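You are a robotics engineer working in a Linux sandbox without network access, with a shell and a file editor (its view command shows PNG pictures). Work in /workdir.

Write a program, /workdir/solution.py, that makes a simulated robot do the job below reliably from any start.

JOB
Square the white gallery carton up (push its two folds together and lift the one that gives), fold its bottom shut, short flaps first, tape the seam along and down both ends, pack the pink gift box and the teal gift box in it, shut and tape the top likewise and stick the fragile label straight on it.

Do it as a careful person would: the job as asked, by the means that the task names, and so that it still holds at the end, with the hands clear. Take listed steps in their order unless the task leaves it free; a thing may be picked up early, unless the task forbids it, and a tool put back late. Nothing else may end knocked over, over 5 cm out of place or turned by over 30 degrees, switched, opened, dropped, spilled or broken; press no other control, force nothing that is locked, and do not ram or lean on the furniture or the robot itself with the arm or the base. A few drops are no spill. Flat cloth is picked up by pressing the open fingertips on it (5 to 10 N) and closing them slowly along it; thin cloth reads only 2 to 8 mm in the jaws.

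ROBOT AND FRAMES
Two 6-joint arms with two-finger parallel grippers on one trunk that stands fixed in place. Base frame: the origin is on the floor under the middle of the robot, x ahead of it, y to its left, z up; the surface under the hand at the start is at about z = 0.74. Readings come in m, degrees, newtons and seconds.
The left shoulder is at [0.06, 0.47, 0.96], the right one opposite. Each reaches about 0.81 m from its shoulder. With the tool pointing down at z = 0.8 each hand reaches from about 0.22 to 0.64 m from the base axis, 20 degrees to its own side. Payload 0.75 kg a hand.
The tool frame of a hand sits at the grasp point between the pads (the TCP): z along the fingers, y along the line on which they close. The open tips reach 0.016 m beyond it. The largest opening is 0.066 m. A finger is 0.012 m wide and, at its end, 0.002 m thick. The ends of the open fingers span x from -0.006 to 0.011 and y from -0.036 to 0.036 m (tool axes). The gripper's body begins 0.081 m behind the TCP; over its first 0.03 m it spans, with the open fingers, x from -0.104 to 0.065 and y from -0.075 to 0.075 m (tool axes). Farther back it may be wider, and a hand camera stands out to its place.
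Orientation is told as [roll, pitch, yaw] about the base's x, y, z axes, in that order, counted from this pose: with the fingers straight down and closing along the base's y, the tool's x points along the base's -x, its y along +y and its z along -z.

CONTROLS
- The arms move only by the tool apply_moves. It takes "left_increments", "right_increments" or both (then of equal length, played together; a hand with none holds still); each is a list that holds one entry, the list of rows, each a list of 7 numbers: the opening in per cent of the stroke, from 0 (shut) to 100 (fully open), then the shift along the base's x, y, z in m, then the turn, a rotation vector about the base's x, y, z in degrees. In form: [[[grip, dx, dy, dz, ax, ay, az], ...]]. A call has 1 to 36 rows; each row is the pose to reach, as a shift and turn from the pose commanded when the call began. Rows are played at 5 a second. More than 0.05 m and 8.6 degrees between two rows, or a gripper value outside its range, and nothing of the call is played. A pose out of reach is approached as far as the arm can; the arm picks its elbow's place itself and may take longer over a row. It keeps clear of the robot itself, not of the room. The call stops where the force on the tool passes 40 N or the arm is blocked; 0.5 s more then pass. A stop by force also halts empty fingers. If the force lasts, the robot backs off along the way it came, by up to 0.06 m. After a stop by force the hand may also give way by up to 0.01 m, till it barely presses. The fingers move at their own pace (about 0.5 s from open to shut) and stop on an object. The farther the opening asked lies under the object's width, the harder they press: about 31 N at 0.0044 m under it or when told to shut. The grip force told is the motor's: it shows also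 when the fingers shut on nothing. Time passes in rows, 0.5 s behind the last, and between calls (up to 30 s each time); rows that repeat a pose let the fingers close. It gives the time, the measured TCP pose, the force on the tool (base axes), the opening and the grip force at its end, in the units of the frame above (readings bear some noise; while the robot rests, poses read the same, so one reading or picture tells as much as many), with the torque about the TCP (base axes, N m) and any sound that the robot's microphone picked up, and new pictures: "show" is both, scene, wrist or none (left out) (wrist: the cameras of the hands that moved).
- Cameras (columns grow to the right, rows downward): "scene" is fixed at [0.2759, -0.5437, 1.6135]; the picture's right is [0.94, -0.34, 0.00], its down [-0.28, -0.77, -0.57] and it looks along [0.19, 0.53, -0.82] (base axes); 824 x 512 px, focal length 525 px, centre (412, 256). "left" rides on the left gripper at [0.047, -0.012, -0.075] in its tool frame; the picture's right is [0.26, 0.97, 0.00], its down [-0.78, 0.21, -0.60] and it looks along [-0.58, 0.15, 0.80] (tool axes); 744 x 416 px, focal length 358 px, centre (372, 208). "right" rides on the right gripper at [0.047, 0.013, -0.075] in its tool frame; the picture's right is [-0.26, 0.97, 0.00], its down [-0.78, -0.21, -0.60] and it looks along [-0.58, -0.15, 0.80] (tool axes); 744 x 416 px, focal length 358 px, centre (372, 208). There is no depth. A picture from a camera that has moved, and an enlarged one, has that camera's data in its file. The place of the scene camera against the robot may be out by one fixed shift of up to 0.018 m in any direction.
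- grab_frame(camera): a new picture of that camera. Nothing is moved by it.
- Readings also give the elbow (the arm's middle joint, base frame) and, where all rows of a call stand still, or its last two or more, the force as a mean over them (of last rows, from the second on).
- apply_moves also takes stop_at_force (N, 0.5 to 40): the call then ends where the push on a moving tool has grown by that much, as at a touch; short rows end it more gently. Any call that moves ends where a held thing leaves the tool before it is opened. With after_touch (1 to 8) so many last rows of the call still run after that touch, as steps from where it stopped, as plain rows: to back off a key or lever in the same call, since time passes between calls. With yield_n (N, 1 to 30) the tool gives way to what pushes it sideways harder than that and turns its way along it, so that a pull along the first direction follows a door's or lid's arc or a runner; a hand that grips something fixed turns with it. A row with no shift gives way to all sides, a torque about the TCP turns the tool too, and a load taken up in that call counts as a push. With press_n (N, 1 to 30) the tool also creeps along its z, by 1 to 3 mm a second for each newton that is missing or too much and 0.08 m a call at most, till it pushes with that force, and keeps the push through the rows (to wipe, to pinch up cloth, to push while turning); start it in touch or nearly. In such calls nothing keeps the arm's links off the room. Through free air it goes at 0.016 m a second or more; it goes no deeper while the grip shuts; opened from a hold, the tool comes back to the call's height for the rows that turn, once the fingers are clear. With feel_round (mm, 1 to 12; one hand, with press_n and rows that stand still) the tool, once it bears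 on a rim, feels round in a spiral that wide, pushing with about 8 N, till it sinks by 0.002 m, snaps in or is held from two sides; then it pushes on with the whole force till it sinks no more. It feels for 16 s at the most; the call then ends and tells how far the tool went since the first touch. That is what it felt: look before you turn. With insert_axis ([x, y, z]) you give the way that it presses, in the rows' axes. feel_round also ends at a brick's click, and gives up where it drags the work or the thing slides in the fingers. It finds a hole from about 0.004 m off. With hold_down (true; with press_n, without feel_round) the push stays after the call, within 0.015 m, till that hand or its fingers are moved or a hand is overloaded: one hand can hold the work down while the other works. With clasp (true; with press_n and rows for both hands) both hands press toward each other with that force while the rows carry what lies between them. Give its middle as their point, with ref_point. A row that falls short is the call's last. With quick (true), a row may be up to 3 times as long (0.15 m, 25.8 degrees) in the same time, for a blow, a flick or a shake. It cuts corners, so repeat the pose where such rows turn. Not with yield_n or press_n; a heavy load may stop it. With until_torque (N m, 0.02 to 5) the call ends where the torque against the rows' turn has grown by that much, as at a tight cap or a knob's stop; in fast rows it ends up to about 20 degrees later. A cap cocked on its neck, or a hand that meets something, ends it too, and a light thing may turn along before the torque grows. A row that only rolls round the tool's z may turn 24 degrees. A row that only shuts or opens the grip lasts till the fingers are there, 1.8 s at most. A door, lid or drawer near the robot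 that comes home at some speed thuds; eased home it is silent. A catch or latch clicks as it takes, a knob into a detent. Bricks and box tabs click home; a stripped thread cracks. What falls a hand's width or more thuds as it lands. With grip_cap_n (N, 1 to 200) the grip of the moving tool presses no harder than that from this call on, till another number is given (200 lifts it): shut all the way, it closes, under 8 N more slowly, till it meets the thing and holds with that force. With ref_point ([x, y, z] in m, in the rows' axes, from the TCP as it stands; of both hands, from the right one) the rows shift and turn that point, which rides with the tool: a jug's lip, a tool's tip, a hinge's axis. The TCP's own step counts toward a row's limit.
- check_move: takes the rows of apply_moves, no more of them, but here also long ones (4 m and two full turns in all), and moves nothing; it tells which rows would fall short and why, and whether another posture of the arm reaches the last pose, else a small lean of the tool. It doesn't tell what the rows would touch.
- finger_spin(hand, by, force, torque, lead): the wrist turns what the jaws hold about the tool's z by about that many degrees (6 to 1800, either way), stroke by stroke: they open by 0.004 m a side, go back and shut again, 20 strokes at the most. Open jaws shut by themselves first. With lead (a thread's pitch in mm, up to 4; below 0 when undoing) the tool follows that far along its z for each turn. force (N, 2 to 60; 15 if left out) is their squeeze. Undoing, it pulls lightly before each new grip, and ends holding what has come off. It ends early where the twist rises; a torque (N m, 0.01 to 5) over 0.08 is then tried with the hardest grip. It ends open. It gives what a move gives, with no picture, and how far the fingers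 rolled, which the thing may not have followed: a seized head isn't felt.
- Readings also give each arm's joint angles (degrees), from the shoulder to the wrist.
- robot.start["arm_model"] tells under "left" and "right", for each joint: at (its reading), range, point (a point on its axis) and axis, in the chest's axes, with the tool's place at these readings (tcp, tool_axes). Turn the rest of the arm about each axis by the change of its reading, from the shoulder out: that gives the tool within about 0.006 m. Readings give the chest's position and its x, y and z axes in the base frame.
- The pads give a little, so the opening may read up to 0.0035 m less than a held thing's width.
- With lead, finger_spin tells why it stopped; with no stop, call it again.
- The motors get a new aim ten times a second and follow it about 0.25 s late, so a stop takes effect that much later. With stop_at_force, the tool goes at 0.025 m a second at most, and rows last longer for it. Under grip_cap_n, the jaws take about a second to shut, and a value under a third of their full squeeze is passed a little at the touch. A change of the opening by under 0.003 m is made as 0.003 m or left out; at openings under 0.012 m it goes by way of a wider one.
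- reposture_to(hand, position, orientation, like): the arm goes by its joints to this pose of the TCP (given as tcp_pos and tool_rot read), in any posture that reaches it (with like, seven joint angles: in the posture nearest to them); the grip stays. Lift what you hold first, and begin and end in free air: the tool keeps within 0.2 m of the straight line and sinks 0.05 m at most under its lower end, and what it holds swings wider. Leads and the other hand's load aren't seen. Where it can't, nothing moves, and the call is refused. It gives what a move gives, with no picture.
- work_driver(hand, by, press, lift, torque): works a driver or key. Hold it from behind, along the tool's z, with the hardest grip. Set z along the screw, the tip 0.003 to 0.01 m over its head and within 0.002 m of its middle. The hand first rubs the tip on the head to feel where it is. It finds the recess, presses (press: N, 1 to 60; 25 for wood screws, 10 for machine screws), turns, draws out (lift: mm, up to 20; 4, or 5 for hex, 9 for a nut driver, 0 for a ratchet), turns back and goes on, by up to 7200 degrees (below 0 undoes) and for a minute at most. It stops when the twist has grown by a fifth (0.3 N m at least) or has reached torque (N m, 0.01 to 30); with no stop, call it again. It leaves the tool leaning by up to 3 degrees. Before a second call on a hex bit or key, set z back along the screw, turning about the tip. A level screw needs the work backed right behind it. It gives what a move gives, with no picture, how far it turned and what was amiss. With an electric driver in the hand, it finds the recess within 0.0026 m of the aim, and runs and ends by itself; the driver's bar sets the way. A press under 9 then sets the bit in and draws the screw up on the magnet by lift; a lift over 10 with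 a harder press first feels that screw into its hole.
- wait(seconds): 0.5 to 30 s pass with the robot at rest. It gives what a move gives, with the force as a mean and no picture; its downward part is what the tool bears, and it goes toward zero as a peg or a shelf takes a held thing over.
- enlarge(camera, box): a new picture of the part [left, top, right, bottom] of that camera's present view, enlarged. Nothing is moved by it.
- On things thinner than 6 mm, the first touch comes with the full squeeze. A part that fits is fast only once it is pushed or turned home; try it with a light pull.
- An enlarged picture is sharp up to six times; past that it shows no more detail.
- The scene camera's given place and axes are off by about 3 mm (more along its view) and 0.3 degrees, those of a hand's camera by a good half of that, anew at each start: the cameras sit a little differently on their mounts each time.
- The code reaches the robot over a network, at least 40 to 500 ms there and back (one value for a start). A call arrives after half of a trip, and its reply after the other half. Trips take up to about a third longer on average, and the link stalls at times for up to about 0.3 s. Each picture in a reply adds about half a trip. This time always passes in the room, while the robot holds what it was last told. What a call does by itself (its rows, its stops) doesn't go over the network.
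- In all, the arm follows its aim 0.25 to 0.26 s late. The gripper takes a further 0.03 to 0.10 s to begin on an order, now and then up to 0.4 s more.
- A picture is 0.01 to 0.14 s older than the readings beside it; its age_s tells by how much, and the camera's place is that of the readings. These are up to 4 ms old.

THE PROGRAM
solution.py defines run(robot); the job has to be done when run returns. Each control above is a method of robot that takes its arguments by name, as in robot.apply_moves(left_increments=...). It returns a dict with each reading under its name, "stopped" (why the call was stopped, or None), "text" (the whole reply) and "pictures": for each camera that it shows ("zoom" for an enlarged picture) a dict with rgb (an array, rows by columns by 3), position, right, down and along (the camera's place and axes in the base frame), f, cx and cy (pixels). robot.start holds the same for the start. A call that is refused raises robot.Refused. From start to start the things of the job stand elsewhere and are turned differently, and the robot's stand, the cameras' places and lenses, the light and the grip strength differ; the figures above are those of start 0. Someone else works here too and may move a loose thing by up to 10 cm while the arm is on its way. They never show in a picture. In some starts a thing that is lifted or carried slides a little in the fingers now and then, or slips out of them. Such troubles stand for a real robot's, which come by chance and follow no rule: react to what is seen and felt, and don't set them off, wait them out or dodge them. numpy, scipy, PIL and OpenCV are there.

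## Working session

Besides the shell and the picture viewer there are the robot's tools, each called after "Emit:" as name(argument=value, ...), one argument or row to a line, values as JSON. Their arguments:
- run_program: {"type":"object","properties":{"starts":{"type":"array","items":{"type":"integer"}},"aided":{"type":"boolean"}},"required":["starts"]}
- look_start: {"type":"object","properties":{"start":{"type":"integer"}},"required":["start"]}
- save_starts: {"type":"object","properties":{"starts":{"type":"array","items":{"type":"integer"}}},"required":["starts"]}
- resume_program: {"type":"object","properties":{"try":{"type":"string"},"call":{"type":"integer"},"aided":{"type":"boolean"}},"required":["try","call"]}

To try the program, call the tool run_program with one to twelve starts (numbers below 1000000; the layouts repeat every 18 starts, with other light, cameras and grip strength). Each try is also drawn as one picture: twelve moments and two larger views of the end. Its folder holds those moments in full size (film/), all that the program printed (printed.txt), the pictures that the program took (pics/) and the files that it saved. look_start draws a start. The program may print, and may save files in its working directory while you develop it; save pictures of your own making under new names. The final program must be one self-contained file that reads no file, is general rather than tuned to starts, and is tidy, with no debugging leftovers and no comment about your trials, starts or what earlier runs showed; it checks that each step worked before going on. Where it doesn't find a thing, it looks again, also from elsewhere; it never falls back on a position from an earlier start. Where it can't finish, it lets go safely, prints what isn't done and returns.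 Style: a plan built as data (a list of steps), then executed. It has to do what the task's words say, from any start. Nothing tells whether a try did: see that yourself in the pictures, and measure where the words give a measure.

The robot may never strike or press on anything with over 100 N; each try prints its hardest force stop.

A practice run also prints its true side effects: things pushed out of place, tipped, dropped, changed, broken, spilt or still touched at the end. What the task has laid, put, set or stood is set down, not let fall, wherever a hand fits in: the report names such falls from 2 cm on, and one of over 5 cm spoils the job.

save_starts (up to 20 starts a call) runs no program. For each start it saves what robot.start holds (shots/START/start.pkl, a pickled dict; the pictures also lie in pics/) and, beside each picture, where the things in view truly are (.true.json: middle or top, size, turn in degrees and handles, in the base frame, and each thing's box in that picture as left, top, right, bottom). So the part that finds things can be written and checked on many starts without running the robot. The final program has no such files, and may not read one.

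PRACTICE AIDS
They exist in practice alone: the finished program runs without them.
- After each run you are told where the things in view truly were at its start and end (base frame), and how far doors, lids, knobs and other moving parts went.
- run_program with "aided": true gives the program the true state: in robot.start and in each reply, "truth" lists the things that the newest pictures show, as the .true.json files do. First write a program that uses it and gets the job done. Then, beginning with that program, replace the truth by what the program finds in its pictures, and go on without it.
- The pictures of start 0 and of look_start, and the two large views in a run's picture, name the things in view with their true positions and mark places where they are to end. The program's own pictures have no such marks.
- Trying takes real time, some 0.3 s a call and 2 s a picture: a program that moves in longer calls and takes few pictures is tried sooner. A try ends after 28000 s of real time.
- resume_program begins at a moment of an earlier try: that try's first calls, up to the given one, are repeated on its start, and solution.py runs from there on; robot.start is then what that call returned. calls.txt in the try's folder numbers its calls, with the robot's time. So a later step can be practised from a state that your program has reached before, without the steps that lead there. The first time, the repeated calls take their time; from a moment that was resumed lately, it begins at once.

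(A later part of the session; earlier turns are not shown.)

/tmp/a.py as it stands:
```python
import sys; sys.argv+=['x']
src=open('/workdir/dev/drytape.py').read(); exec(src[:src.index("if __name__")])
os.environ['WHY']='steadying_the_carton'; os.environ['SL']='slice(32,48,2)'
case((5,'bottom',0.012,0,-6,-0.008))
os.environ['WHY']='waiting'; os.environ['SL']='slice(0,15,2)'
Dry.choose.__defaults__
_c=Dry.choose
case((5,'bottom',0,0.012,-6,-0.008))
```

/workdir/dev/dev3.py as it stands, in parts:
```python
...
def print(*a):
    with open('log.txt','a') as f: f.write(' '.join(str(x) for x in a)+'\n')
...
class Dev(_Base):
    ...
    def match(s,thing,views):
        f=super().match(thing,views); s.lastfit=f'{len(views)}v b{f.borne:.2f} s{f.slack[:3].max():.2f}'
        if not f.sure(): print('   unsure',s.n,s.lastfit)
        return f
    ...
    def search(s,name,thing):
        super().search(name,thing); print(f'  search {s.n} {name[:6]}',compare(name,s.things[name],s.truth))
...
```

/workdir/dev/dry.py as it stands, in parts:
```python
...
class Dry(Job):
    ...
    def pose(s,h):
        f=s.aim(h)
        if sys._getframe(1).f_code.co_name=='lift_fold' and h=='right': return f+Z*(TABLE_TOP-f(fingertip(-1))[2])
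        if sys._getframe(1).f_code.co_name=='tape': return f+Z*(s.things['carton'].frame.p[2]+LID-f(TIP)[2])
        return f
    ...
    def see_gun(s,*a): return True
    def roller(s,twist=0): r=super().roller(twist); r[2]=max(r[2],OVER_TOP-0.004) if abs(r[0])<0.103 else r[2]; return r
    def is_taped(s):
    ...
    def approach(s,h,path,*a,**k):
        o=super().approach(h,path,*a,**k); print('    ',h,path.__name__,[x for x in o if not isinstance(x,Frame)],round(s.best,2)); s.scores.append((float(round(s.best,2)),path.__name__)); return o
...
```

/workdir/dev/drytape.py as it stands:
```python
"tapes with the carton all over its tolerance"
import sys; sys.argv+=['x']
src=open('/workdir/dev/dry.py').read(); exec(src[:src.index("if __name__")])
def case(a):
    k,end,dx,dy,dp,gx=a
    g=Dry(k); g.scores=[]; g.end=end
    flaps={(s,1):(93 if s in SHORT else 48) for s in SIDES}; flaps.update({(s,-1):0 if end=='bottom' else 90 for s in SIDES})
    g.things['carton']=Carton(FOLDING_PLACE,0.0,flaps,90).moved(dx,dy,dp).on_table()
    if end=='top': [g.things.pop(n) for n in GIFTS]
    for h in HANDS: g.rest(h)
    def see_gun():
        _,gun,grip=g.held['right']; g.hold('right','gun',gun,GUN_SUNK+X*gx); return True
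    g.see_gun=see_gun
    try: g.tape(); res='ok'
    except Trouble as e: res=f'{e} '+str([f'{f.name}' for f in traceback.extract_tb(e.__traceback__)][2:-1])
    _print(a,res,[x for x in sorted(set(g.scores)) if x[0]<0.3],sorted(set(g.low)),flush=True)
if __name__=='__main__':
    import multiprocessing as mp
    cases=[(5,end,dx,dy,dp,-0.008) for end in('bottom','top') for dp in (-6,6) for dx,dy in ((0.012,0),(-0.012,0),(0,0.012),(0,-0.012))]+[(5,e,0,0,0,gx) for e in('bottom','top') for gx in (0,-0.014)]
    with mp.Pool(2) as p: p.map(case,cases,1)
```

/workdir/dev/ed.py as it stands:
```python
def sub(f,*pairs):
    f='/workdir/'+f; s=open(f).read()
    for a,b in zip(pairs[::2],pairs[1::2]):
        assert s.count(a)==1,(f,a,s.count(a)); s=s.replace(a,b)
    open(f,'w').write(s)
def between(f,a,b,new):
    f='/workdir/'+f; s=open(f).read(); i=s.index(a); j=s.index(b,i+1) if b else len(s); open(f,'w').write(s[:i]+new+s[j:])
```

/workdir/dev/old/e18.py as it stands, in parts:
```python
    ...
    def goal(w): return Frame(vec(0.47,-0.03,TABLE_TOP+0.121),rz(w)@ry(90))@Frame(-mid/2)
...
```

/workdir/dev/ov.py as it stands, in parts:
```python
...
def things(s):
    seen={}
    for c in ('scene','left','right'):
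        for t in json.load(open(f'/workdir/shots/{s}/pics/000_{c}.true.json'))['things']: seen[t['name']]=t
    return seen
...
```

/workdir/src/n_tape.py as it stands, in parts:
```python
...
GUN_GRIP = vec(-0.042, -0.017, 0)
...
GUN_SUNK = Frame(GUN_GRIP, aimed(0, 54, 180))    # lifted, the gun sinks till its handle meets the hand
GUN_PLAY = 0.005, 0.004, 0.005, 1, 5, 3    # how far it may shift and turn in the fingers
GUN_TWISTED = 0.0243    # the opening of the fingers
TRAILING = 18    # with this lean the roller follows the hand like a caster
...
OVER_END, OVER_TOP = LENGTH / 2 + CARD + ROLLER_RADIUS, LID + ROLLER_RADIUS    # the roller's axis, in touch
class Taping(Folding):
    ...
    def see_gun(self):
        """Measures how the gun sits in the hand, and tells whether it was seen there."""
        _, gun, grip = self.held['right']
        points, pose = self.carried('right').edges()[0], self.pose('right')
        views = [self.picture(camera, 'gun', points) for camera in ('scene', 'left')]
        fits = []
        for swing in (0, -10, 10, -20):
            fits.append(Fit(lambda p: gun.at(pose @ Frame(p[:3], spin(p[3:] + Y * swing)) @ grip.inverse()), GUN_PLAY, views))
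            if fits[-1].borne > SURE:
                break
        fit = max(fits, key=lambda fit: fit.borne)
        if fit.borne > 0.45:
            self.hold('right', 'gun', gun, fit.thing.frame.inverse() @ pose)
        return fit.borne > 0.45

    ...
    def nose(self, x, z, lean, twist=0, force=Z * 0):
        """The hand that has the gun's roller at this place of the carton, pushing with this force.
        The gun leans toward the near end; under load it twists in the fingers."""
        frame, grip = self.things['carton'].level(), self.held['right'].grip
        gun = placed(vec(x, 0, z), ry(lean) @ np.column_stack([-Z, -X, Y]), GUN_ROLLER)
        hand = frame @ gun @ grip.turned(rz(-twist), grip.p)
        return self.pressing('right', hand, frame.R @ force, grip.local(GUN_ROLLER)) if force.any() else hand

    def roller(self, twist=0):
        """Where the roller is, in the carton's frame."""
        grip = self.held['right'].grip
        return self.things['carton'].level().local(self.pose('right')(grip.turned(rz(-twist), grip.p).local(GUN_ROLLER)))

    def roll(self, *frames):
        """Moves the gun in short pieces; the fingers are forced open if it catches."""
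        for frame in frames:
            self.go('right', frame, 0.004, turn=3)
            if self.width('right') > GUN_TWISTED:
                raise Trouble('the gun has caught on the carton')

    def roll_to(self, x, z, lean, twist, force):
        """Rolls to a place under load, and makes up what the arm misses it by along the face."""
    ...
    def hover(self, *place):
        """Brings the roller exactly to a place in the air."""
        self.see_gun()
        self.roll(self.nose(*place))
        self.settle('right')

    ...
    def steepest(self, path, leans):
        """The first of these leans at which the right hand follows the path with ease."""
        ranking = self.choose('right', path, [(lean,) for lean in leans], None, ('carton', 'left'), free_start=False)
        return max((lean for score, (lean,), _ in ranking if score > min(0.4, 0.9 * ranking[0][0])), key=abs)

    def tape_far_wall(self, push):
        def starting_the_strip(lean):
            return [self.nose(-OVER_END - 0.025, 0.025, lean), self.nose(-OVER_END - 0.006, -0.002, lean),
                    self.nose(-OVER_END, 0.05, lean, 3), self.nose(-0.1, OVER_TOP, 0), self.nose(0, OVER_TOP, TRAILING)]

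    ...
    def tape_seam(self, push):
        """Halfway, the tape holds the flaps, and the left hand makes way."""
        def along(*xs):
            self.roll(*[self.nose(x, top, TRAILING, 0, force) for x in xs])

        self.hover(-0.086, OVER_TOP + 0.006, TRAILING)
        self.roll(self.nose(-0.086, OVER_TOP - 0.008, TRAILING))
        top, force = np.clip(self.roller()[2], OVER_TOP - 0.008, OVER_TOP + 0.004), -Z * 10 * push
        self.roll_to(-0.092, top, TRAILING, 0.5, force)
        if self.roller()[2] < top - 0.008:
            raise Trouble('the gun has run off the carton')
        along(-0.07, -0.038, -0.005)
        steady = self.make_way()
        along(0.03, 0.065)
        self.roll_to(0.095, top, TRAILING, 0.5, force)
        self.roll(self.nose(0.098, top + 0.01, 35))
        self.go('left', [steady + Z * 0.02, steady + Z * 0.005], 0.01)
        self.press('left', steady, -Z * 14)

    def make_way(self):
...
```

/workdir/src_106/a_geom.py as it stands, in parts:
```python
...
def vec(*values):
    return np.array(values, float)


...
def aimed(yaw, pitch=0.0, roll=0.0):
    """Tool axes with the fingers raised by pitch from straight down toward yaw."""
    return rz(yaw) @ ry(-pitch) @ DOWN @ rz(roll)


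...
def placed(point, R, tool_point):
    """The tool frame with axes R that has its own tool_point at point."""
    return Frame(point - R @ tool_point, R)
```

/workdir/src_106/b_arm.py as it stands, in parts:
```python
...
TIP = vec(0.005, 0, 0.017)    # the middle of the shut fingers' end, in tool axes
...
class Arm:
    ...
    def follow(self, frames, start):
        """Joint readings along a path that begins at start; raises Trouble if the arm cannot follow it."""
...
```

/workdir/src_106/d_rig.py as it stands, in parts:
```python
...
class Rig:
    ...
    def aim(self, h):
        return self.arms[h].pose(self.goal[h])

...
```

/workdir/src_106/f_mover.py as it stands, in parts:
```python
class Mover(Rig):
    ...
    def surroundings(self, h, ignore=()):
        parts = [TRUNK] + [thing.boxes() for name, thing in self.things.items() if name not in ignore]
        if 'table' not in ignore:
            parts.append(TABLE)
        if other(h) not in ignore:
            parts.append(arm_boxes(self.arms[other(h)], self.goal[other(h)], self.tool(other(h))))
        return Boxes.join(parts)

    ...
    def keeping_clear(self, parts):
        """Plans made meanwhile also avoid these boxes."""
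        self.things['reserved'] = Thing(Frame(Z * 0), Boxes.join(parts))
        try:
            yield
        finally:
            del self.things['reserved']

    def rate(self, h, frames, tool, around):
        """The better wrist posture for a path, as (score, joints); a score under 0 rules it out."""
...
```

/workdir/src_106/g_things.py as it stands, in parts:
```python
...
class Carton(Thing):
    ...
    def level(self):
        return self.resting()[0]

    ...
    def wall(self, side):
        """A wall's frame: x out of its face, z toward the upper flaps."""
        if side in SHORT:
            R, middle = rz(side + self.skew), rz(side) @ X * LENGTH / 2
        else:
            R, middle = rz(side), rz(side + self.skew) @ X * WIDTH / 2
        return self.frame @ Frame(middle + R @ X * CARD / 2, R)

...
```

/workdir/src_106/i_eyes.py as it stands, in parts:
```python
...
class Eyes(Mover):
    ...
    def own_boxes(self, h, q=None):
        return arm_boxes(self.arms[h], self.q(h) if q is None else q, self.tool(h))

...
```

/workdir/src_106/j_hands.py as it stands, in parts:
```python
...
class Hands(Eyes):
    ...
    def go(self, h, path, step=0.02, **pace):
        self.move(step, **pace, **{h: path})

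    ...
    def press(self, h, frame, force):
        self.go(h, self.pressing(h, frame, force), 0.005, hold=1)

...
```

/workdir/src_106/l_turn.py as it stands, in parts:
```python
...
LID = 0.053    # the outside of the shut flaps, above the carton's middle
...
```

```bash
cd /workdir; sed -i 's/src=open(.\/workdir\/dev\/drytape.py.).read(); exec(src\[:src.index("if __name__")\])/src0=open("\/workdir\/dev\/drytape.py").read(); exec(src0[:src0.rindex("if __name__")])/' /tmp/a.py; python3 /tmp/a.py 2>&1 | cut -c1-200
```

```text
[0, -0.04, 100, 45, 0]
 leeway [nan, nan] q4 [nan, nan] q2min nan
[0, -0.04, 100, 60, 0]
 leeway [nan, nan] q4 [nan, nan] q2min nan
[0, -0.04, 115, 45, 0]
 leeway [nan, nan] q4 [nan, nan] q2min nan
[0, -0.04, 115, 60, 0]
 leeway [nan, nan] q4 [nan, nan] q2min nan
[0, -0.04, 130, 45, 0]
 leeway [nan, nan] q4 [nan, nan] q2min nan
[0, -0.04, 130, 60, 0]
 leeway [nan, nan] q4 [nan, nan] q2min nan
[0, -0.04, 145, 45, 0]
 leeway [nan, nan] q4 [nan, nan] q2min nan
[0, -0.04, 145, 60, 0]
 leeway [16.0, 14.0] q4 [45.0, 43.0] q2min 45.0
    reserved [-14, -14] box 0 of 10
(5, 'bottom', 0.012, 0, -6, -0.008) the left hand has no posture for steadying the carton ['tape', 'tape_seam', 'make_way', 'choose'] [] []
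[0.04, 0.03]
 leeway [1.0] q4 [71.0] q2min 19.0
[0.04, 0.1]
 leeway [nan] q4 [nan] q2min nan
[0.06, 0.06]
 leeway [nan] q4 [nan] q2min nan
[0.08, 0.03]
 leeway [nan] q4 [nan] q2min nan
[0.08, 0.1]
 leeway [nan] q4 [nan] q2min nan
[0.11, 0.06]
 leeway [nan] q4 [nan] q2min nan
[0.14, 0.03]
 leeway [nan] q4 [nan] q2min nan
[0.14, 0.1]
 leeway [nan] q4 [nan] q2min nan
(5, 'bottom', 0, 0.012, -6, -0.008) the left hand has no posture for waiting ['tape', 'tape_seam', 'make_way', 'approach', 'approach', 'choose'] [] []
```

```bash
cd /workdir; cat > /tmp/a.py <<'E'
import sys; sys.argv+=['x']
src0=open("/workdir/dev/drytape.py").read(); exec(src0[:src0.rindex("if __name__")])
OPT=[(x,y,yaw,pitch,roll) for x in (-0.025,0,0.025,0.05) for y in (-0.035,-0.045,-0.055) for yaw in (110,120,130,140,150,165) for pitch in (50,60,68,75) for roll in (0,180)]
RES={}
class Done(Exception): pass
def make_way(self):
    frame = self.things['carton'].level()
    def path(x, y, yaw, pitch, roll):
        steady = placed(frame(x, y, LID), frame.R @ aimed(yaw, pitch, roll), TIP)
        return [steady + Z * 0.03, steady]
    rest = [self.nose(*place) for place in ((0.096, OVER_TOP, TRAILING), (OVER_END, 0.05, 55), (OVER_END, 0, 55), (OVER_END, 0, 35))]
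    swept = [self.own_boxes('right', q) for q in self.arms['right'].follow([self.aim('right')] + rest, self.goal['right'])]
    with self.keeping_clear(swept[1:]):
        tool,around=self.tool('left',0.0,2),self.surroundings('left',('right',))
        raise Done([self.rate('left',path(*o),tool,around)[0] for o in OPT])
Dry.make_way=make_way
def f(a):
    try: case(a)
    except Done as d: return d.args[0]
import multiprocessing as mp
cases=[(5,end,dx,dy,dp,-0.008) for end in('bottom','top') for dp in (-5,3) for dx,dy in ((0.012,0),(-0.012,0),(0,0.012),(0,-0.012))]
with mp.Pool(2) as p: R_=[r for r in p.map(f,cases,1)]
ok=[i for i,r in enumerate(R_) if r]; M=np.maximum(np.array([R_[i] for i in ok]),-1)
_print([cases[i][1:5] for i in ok]); _print('best per case',M.max(1).round(2))
for j in np.argsort(-(M>0).sum(0)-M.mean(0))[:14]: _print(OPT[j],M[:,j].round(1))
for i in range(len(M)): _print(cases[ok[i]][1:5],[OPT[j] for j in np.argsort(-M[i])[:3]])
E
time python3 /tmp/a.py 2>&1 | cut -c1-260
```

```text
[('bottom', 0.012, 0, -5), ('bottom', -0.012, 0, -5), ('bottom', 0, 0.012, -5), ('bottom', 0, -0.012, -5), ('bottom', 0.012, 0, 3), ('bottom', -0.012, 0, 3), ('bottom', 0, 0.012, 3), ('bottom', 0, -0.012, 3), ('top', 0.012, 0, -5), ('top', -0.012, 0, -5), ('to
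best per case [0.55 0.64 0.64 0.55 0.65 0.82 0.79 0.66 0.55 0.64 0.64 0.55 0.65 0.79 0.77 0.65]
(0.05, -0.045, 130, 50, 180) [0.5 0.5 0.5 0.5 0.6 0.6 0.6 0.6 0.5 0.5 0.5 0.5 0.6 0.6 0.6 0.6]
(0.05, -0.055, 130, 50, 180) [0.5 0.5 0.5 0.5 0.6 0.6 0.6 0.6 0.5 0.5 0.5 0.5 0.6 0.6 0.6 0.6]
(0.05, -0.055, 130, 50, 0) [0.5 0.5 0.5 0.5 0.5 0.5 0.5 0.5 0.5 0.5 0.5 0.5 0.5 0.5 0.5 0.5]
(0.025, -0.045, 130, 50, 180) [0.1 0.5 0.5 0.1 0.5 0.6 0.5 0.5 0.3 0.5 0.5 0.3 0.5 0.6 0.6 0.6]
(0.05, -0.045, 130, 50, 0) [0.4 0.4 0.4 0.4 0.4 0.4 0.4 0.4 0.4 0.4 0.4 0.4 0.4 0.4 0.4 0.4]
(0.05, -0.055, 120, 60, 0) [0.4 0.4 0.4 0.4 0.4 0.4 0.4 0.4 0.2 0.4 0.4 0.2 0.4 0.4 0.4 0.4]
(0.05, -0.035, 120, 50, 180) [0.1 0.4 0.4 0.1 0.4 0.4 0.4 0.4 0.3 0.4 0.4 0.3 0.4 0.4 0.4 0.4]
(0.05, -0.055, 140, 50, 180) [0.2 0.2 0.2 0.2 0.2 0.2 0.2 0.2 0.2 0.2 0.2 0.2 0.2 0.2 0.2 0.2]
(0.025, -0.055, 140, 50, 180) [0.2 0.2 0.2 0.2 0.2 0.2 0.2 0.2 0.2 0.2 0.2 0.2 0.2 0.2 0.2 0.2]
(0.05, -0.055, 120, 68, 0) [0.2 0.2 0.2 0.2 0.3 0.3 0.3 0.3 0.1 0.2 0.2 0.2 0.3 0.3 0.3 0.3]
(0.05, -0.045, 140, 60, 180) [0.1 0.1 0.1 0.1 0.1 0.1 0.1 0.1 0.1 0.1 0.1 0.1 0.1 0.1 0.1 0.1]
(0.025, -0.045, 140, 60, 180) [0.1 0.1 0.1 0.1 0.1 0.1 0.1 0.1 0.1 0.1 0.1 0.1 0.1 0.1 0.1 0.1]
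(0.025, -0.055, 140, 60, 180) [0.1 0.1 0.1 0.1 0.1 0.1 0.1 0.1 0.1 0.1 0.1 0.1 0.1 0.1 0.1 0.1]
(0.05, -0.035, 130, 60, 180) [0.1 0.1 0.1 0.1 0.1 0.1 0.1 0.1 0.1 0.1 0.1 0.1 0.1 0.1 0.1 0.1]
('bottom', 0.012, 0, -5) [(0.05, -0.045, 130, 50, 180), (0.05, -0.055, 130, 50, 180), (0.05, -0.055, 130, 50, 0)]
('bottom', -0.012, 0, -5) [(0.05, -0.055, 120, 50, 180), (0.05, -0.055, 120, 50, 0), (0.05, -0.045, 130, 50, 180)]
('bottom', 0, 0.012, -5) [(0.05, -0.055, 120, 50, 180), (0.05, -0.055, 120, 50, 0), (0.05, -0.045, 130, 50, 180)]
('bottom', 0, -0.012, -5) [(0.05, -0.045, 130, 50, 180), (0.05, -0.055, 130, 50, 180), (0.05, -0.055, 130, 50, 0)]
('bottom', 0.012, 0, 3) [(0.05, -0.055, 120, 50, 180), (0.05, -0.055, 110, 68, 0), (0.05, -0.055, 110, 68, 180)]
('bottom', -0.012, 0, 3) [(0.05, -0.055, 110, 50, 180), (0.05, -0.055, 110, 60, 180), (0.05, -0.055, 110, 60, 0)]
('bottom', 0, 0.012, 3) [(0.05, -0.055, 110, 50, 180), (0.05, -0.055, 110, 60, 180), (0.05, -0.055, 110, 60, 0)]
('bottom', 0, -0.012, 3) [(0.05, -0.055, 110, 60, 180), (0.05, -0.055, 110, 68, 180), (0.05, -0.055, 120, 50, 180)]
('top', 0.012, 0, -5) [(0.05, -0.045, 130, 50, 180), (0.05, -0.055, 130, 50, 180), (0.05, -0.055, 130, 50, 0)]
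('top', -0.012, 0, -5) [(0.05, -0.055, 120, 50, 180), (0.05, -0.055, 120, 50, 0), (0.05, -0.045, 130, 50, 180)]
('top', 0, 0.012, -5) [(0.05, -0.055, 120, 50, 180), (0.05, -0.055, 120, 50, 0), (0.05, -0.045, 130, 50, 180)]
('top', 0, -0.012, -5) [(0.05, -0.045, 130, 50, 180), (0.05, -0.055, 130, 50, 180), (0.05, -0.055, 130, 50, 0)]
('top', 0.012, 0, 3) [(0.05, -0.055, 120, 50, 180), (0.05, -0.055, 120, 50, 0), (0.05, -0.045, 130, 50, 180)]
('top', -0.012, 0, 3) [(0.05, -0.055, 110, 50, 180), (0.05, -0.055, 110, 50, 0), (0.05, -0.055, 110, 60, 0)]
('top', 0, 0.012, 3) [(0.05, -0.055, 110, 50, 180), (0.05, -0.055, 110, 50, 0), (0.05, -0.055, 110, 60, 0)]
('top', 0, -0.012, 3) [(0.05, -0.055, 120, 50, 180), (0.05, -0.055, 120, 50, 0), (0.05, -0.045, 130, 50, 180)]
real	0m11.942s
user	0m20.911s
sys	0m0.373s
```

```bash
cd /workdir; python3 - <<'E'
exec(open('/workdir/dev/ed.py').read())
sub('src/n_tape.py',"GUN_PLAY = 0.005, 0.004, 0.005, 1, 5, 3 ","GUN_PLAY = 0.005, 0.001, 0.005, 1, 5, 3 ",
"""        _, gun, grip = self.held['right']
        points, pose""","""        _, gun, grip = self.held['right']
        grip = grip + Y * (GUN_GRIP[1] - grip.p[1])
        points, pose""",
"""        steady = self.make_way()
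""","""        self.go('left', [self.pose('left') + self.things['carton'].level().R @ vec(x, 0, z)
                         for x, z in ((0, 0.005), (0.02, 0.025))], 0.01)
        self.rest('left')
""",
"""        self.go('left', [steady + Z * 0.02, steady + Z * 0.005], 0.01)
        self.press('left', steady, -Z * 14)
""","")
between('src/n_tape.py',"    def make_way(self):",None,'''    def steady_carton(self, lean):
        """The left hand presses on the carton beside the tape, clear of the gun's way down the near wall.
        Its fingers stand on edge; their thin ends would dig into the card."""
        frame = self.things['carton'].level()

        def steadying_the_carton(x, y, yaw, pitch, roll):
            steady = placed(frame(x, y, LID), frame.R @ aimed(yaw, pitch, roll), TIP)
            return [steady + Z * 0.03, steady]

        way = [self.nose(OVER_END, z, angle) for z, angle in ((0.05, lean), (0, lean), (0, 35))]
        swept = [self.own_boxes('right', q) for q in self.arms['right'].follow([self.aim('right')] + way, self.goal['right'])]
        with self.keeping_clear(swept):
            _, steady = steadying_the_carton(*self.approach('left', steadying_the_carton, list(itertools.product(
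                (0.05, 0.025, 0), (-0.045, -0.052), (130, 120, 140), (50, 60), (180, 0))), 0.0))
        self.go('left', steady + Z * 0.008, 0.01)
        self.press('left', steady, -Z * 14)

    def tape_near_wall(self, push):
        """The roller sets in as high as it holds without climbing the corner. At the end the gun tips back onto its blade."""
        def ending_the_strip(lean):
            return [self.nose(OVER_END + 0.008, z, lean) for z in (OVER_TOP + 0.008, 0)]

        lean, force = self.steepest(ending_the_strip, range(75, 53, -3)), -X * 8 * push
        self.roll(self.nose(0.105, OVER_TOP + 0.008, lean), self.nose(OVER_END + 0.008, OVER_TOP, lean))
        self.steady_carton(lean)
        self.hover(OVER_END + 0.006, 0.05, lean)
        for top in (0.044, 0.037, 0.03, 0.023):
            self.roll(self.nose(OVER_END + 0.006, top, lean), self.nose(OVER_END - 0.003, top, lean),
                      self.nose(OVER_END, top, lean, -1.5, force))
            if self.roller()[0] > OVER_END - 0.011:
                break
            self.roll(self.nose(OVER_END - 0.015, OVER_TOP, lean), self.nose(OVER_END + 0.008, OVER_TOP, lean))
        for z in (top - 0.018, top - 0.038):
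            self.roll_to(OVER_END, z, lean, -2, force)
        self.roll(*[self.nose(OVER_END, z, angle, 0, -X * 2) for angle in (lean, 35)])
        self.go('right', [self.nose(OVER_END + 0.03, z, 30), self.nose(OVER_END + 0.03, 0.12, 20)], 0.01)
''')
E
python3 - <<'E'
s=open('/workdir/dev/drytape.py').read()
s=s.replace("for dp in (-6,6)","for dp in (-9,3)").replace("(5,e,0,0,0,gx)","(5,e,0,0,-3,gx)")
open('/workdir/dev/drytape.py','w').write(s)
s=open('/workdir/dev/dry.py').read()
s=s.replace("if abs(r[0])<0.103 else r[2]; return r","if abs(r[0])<0.103 and not sys._getframe(1).f_code.co_name=='tape_near_wall' and sys._getframe(2).f_code.co_name!='tape_near_wall' else r[2]; r[0]=OVER_END if sys._getframe(1).f_code.co_name=='tape_near_wall' else r[0]; return r")
open('/workdir/dev/dry.py','w').write(s)
E
python3 dev/drytape.py
```

```text
(5, 'bottom', 0.012, 0, -9, -0.008) the right hand has no posture for ending the strip ['tape', 'tape_near_wall', 'steepest', 'choose'] [] []
(5, 'bottom', -0.012, 0, -9, -0.008) the right hand has no posture for ending the strip ['tape', 'tape_near_wall', 'steepest', 'choose'] [] []
(5, 'bottom', 0, 0.012, -9, -0.008) the right hand has no posture for ending the strip ['tape', 'tape_near_wall', 'steepest', 'choose'] [] []
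(5, 'bottom', 0, -0.012, -9, -0.008) the right hand has no posture for ending the strip ['tape', 'tape_near_wall', 'steepest', 'choose'] [] []
(5, 'bottom', 0.012, 0, 3, -0.008) ok [] []
(5, 'bottom', -0.012, 0, 3, -0.008) ok [] []
(5, 'bottom', 0, 0.012, 3, -0.008) ok [] []
(5, 'bottom', 0, -0.012, 3, -0.008) ok [] []
(5, 'top', 0.012, 0, -9, -0.008) ok [] ['steady_carton:228 l-feeder 0']
(5, 'top', -0.012, 0, -9, -0.008) ok [] []
(5, 'top', 0, 0.012, -9, -0.008) the right hand has no posture for ending the strip ['tape', 'tape_near_wall', 'steepest', 'choose'] [] []
(5, 'top', 0, -0.012, -9, -0.008) ok [] []
(5, 'top', 0.012, 0, 3, -0.008) ok [] []
(5, 'top', -0.012, 0, 3, -0.008) ok [] []
(5, 'top', 0, 0.012, 3, -0.008) ok [] []
(5, 'top', 0, -0.012, 3, -0.008) ok [] []
(5, 'bottom', 0, 0, -3, 0) ok [] []
(5, 'bottom', 0, 0, -3, -0.014) ok [] []
(5, 'top', 0, 0, -3, 0) ok [] []
(5, 'top', 0, 0, -3, -0.014) ok [] []
```

```bash
cd /workdir; grep -n "def steady_carton" src/n_tape.py; python3 - <<'E'
s=open('/workdir/dev/drytape.py').read()
i=s.index("    cases=[")
j=s.index("\n",i)
s=s[:i]+"    cases=[(5,end,dx,dy,dp,-0.008) for end in('bottom','top') for dp in eval(os.environ.get('DP','(-6,4)')) for dx,dy in ((0.015,0),(-0.015,0),(0,0.015),(0,-0.015))]"+s[j:]
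open('/workdir/dev/drytape.py','w').write(s)
E
DP="(-7,-5,5)" python3 dev/drytape.py | sort | cut -c1-200
```

```text
213:    def steady_carton(self, lean):
(5, 'bottom', -0.015, 0, -5, -0.008) ok [] []
(5, 'bottom', -0.015, 0, -7, -0.008) the right hand has no posture for ending the strip ['tape', 'tape_near_wall', 'steepest', 'choose'] [] []
(5, 'bottom', -0.015, 0, 5, -0.008) ok [] []
(5, 'bottom', 0, -0.015, -5, -0.008) ok [] []
(5, 'bottom', 0, -0.015, -7, -0.008) ok [] []
(5, 'bottom', 0, -0.015, 5, -0.008) ok [] []
(5, 'bottom', 0, 0.015, -5, -0.008) the right hand has no posture for ending the strip ['tape', 'tape_near_wall', 'steepest', 'choose'] [] []
(5, 'bottom', 0, 0.015, -7, -0.008) the right hand has no posture for ending the strip ['tape', 'tape_near_wall', 'steepest', 'choose'] [] []
(5, 'bottom', 0, 0.015, 5, -0.008) ok [] []
(5, 'bottom', 0.015, 0, -5, -0.008) ok [] []
(5, 'bottom', 0.015, 0, -7, -0.008) the right hand has no posture for ending the strip ['tape', 'tape_near_wall', 'steepest', 'choose'] [] []
(5, 'bottom', 0.015, 0, 5, -0.008) the right hand has no posture for starting the strip ['tape', 'tape_far_wall', 'steepest', 'choose'] [] []
(5, 'top', -0.015, 0, -5, -0.008) ok [] []
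(5, 'top', -0.015, 0, -7, -0.008) ok [] []
(5, 'top', -0.015, 0, 5, -0.008) ok [] []
(5, 'top', 0, -0.015, -5, -0.008) ok [] []
(5, 'top', 0, -0.015, -7, -0.008) ok [] []
(5, 'top', 0, -0.015, 5, -0.008) ok [] []
(5, 'top', 0, 0.015, -5, -0.008) ok [] ['steady_carton:228 l-feeder -5', 'tape:127 l-feeder -2']
(5, 'top', 0, 0.015, -7, -0.008) ok [] ['steady_carton:228 l-feeder -5', 'tape:127 l-feeder -2']
(5, 'top', 0, 0.015, 5, -0.008) ok [] []
(5, 'top', 0.015, 0, -5, -0.008) ok [] ['steady_carton:228 l-feeder 1']
(5, 'top', 0.015, 0, -7, -0.008) ok [] ['steady_carton:228 l-feeder 1']
(5, 'top', 0.015, 0, 5, -0.008) ok [] []
```

```bash
cd /workdir; cat > /tmp/a.py <<'E'
import sys; sys.argv+=['x']
src0=open("/workdir/dev/drytape.py").read(); exec(src0[:src0.rindex("if __name__")])
os.environ['WHY']='ending_the_strip'; os.environ['SL']='slice(0,15,2)'
case((5,'bottom',0,0.015,-7,-0.008))
os.environ['WHY']='starting_the_strip'; os.environ['SL']='slice(0,15,2)'
case((5,'bottom',0.015,0,5,-0.008))
E
python3 /tmp/a.py 2>&1 | cut -c1-200
```

```text
[75]
 leeway [nan, nan] q4 [nan, nan] q2min nan
[69]
 leeway [nan, nan] q4 [nan, nan] q2min nan
[63]
 leeway [nan, nan] q4 [nan, nan] q2min nan
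[57]
 leeway [nan, nan] q4 [nan, nan] q2min nan
(5, 'bottom', 0, 0.015, -7, -0.008) the right hand has no posture for ending the strip ['tape', 'tape_near_wall', 'steepest', 'choose'] [] []
[-58]
 leeway [nan, nan, nan, nan, nan] q4 [nan, nan, nan, nan, nan] q2min nan
[-52]
 leeway [nan, nan, nan, nan, nan] q4 [nan, nan, nan, nan, nan] q2min nan
[-46]
 leeway [nan, nan, nan, nan, nan] q4 [nan, nan, nan, nan, nan] q2min nan
[-40]
 leeway [nan, nan, nan, nan, nan] q4 [nan, nan, nan, nan, nan] q2min nan
(5, 'bottom', 0.015, 0, 5, -0.008) the right hand has no posture for starting the strip ['tape', 'tape_far_wall', 'steepest', 'choose'] [] []
```

```bash
cd /workdir; cat > /tmp/a.py <<'E'
import glob,re,numpy as np
for d in sorted(glob.glob('/workdir/runs/*')):
    try: L=open(d+'/log.txt').read().split('\n')
    except: continue
    if not any(l.startswith('== 2') for l in L): continue
    last={}; out=[]; step=0
    for l in L:
        m=re.match(r'== (\d+)',l)
        if m: step=int(m.group(1))
        if re.search(r'carrying_the|tipping_the|lifting|squar.*\[',l): last.pop('carton',None)
        m=re.match(r'  (see|search|fold) (\d+) (\w+)?.*?T\[([^\]]*)\]',l)
        if m:
            name=m.group(3) if m.group(1)!='fold' else 'carton'; p=np.array(m.group(4).split(),float)
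            if name in last and np.linalg.norm(p-last[name])>20 and not (name=='gun' and step>6): out.append(f'{name}@{m.group(2)} step{step} {last[name].astype(int)}->{p.astype(int)}')
            last[name]=p
    if out: print(d[-11:],out[:5])
E
python3 /tmp/a.py | cut -c1-330 | tail -40
```

```text
/084_start6 ['1v@100 step2 [456 -89 747]->[464 -77 772]', '3v@105 step2 [456 -89 746]->[464 -77 772]', '1v@118 step2 [464 -77 772]->[477  -1 814]']
/085_start6 ['1v@132 step3 [477  -1 814]->[ 421 -153  861]', '2v@136 step4 [477  -1 814]->[ 421 -153  861]']
/099_start0 ['carton@79 step2 [ 470 -193  746]->[ 450 -171  747]']
/099_start1 ['carton@71 step2 [ 520 -240  746]->[ 488 -239  746]']
099_start13 ['carton@85 step2 [ 420 -240  746]->[ 434 -225  746]']
/099_start3 ['carton@80 step2 [420 -90 746]->[447 -90 746]', 'carton@105 step2 [446 -90 746]->[450 -85 773]', 'carton@123 step2 [450 -84 773]->[469  -8 814]', 'carton@140 step3 [469  -8 814]->[ 422 -149  861]', 'gun@332 step6 [ 463 -438  769]->[ 457 -539  769]']
/102_start0 ['carton@93 step2 [ 470 -193  746]->[ 446 -169  747]', 'carton@122 step2 [ 446 -169  746]->[ 450 -166  772]', 'carton@141 step2 [ 450 -165  773]->[480 -94 813]', 'carton@157 step3 [479 -94 814]->[ 424 -154  861]', 'carton@409 step7 [ 428 -152  861]->[459 -87 814]']
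/102_start1 ['carton@74 step2 [ 520 -240  746]->[ 468 -243  746]', 'carton@96 step2 [ 468 -243  746]->[ 445 -239  746]', 'carton@129 step2 [ 445 -239  746]->[ 450 -234  774]', 'carton@149 step2 [ 450 -234  773]->[ 490 -158  814]', 'carton@167 step3 [ 490 -158  814]->[ 427 -155  861]']
102_start13 ['carton@99 step2 [ 420 -240  746]->[ 433 -217  749]', 'carton@180 step2 [ 433 -217  746]->[ 437 -212  772]', 'carton@200 step2 [ 437 -212  772]->[ 479 -143  813]', 'carton@219 step3 [ 479 -143  814]->[ 422 -160  861]', 'carton@400 step7 [ 426 -154  861]->[477 -76 813]']
/102_start2 ['carton@100 step2 [ 520 -190  747]->[ 450 -186  747]', 'carton@132 step2 [ 450 -186  746]->[ 454 -181  772]', 'carton@151 step2 [ 454 -181  772]->[ 489 -100  814]', 'carton@168 step3 [ 489 -100  814]->[ 426 -155  861]']
/102_start3 ['carton@83 step2 [420 -90 746]->[448 -85 746]', 'carton@109 step2 [448 -85 746]->[450 -79 773]', 'carton@127 step2 [450 -79 773]->[468  -4 814]', 'carton@144 step3 [468  -4 814]->[ 422 -146  861]', 'carton@256 step6 [ 424 -142  861]->[309 -67 861]']
/102_start4 ['carton@104 step2 [ 419 -142  746]->[ 448 -139  746]', 'carton@131 step2 [ 449 -139  746]->[ 454 -132  772]', 'carton@151 step2 [ 454 -131  772]->[477 -55 814]', 'carton@168 step3 [477 -55 814]->[ 425 -156  861]', 'gun@313 step6 [ 459 -471  769]->[ 456 -537  769]']
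106_start10 ['carton@121 step2 [ 453 -138  746]->[ 455 -131  773]', 'carton@142 step2 [ 455 -131  773]->[476 -56 813]', 'carton@159 step3 [477 -56 814]->[ 420 -153  861]', 'carton@344 step7 [ 425 -149  861]->[484 -69 814]', 'carton@362 step7 [484 -69 814]->[ 438 -275  792]']
106_start14 ['carton@93 step2 [ 520 -190  746]->[ 452 -168  749]', 'carton@130 step2 [ 452 -168  746]->[ 454 -162  774]', 'carton@149 step2 [ 454 -162  773]->[479 -89 814]', 'carton@167 step3 [479 -89 814]->[ 429 -154  861]', 'carton@357 step7 [ 438 -146  861]->[464 -88 814]']
106_start16 ['carton@101 step2 [420 -90 747]->[441 -89 747]', 'carton@133 step2 [441 -89 746]->[445 -83 772]', 'carton@151 step2 [445 -83 772]->[464  -8 814]', 'carton@167 step3 [464  -9 814]->[ 412 -147  861]', 'carton@316 step6 [ 408 -147  861]->[310   5 792]']
/106_start2 ['carton@89 step2 [ 520 -190  747]->[ 453 -186  747]', 'carton@126 step2 [ 453 -186  746]->[ 456 -181  773]', 'carton@145 step2 [ 456 -181  772]->[ 491 -106  813]', 'carton@161 step3 [ 491 -106  814]->[ 428 -153  861]', 'carton@346 step7 [ 436 -142  861]->[479 -67 813]']
/106_start4 ['carton@95 step2 [ 419 -142  746]->[ 441 -142  746]', 'carton@129 step2 [ 441 -142  746]->[ 444 -137  772]', 'carton@148 step2 [ 444 -137  772]->[470 -61 814]', 'carton@165 step3 [470 -61 814]->[ 422 -151  861]', 'carton@321 step6 [ 422 -145  861]->[366 354 843]']
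/106_start5 ['carton@92 step2 [ 420 -190  747]->[ 443 -177  746]', 'carton@127 step2 [ 443 -177  746]->[ 448 -172  773]', 'carton@147 step2 [ 448 -172  773]->[478 -97 813]', 'carton@162 step3 [478 -97 814]->[ 426 -157  861]']
/106_start6 ['carton@119 step2 [453 -86 746]->[456 -77 772]', 'carton@137 step2 [456 -77 772]->[471  -1 814]', 'carton@153 step3 [471  -1 814]->[ 424 -154  861]', 'carton@435 step7 [ 429 -150  861]->[453 -84 814]', 'carton@453 step7 [453 -84 814]->[ 440 -274  792]']
/106_start7 ['carton@80 step2 [420 -90 747]->[453 -90 746]', 'carton@115 step2 [453 -90 746]->[455 -84 773]', 'carton@133 step2 [455 -84 773]->[474  -8 814]', 'carton@150 step3 [474  -8 814]->[ 427 -154  861]', 'carton@346 step7 [ 433 -147  861]->[467 -89 814]']
/106_start8 ['carton@87 step2 [420 -90 747]->[444 -87 747]', 'carton@115 step2 [444 -87 746]->[449 -81 773]', 'carton@134 step2 [448 -82 773]->[468  -4 814]', 'carton@150 step3 [468  -4 814]->[ 421 -149  861]']
/106_start9 ['carton@153 step2 [ 444 -192  746]->[ 446 -186  773]', 'carton@171 step2 [ 447 -186  772]->[ 482 -113  813]', 'carton@191 step3 [ 483 -113  814]->[ 423 -158  861]', 'carton@386 step7 [ 428 -150  861]->[478 -72 813]', 'carton@404 step7 [477 -72 814]->[ 441 -276  792]']
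```

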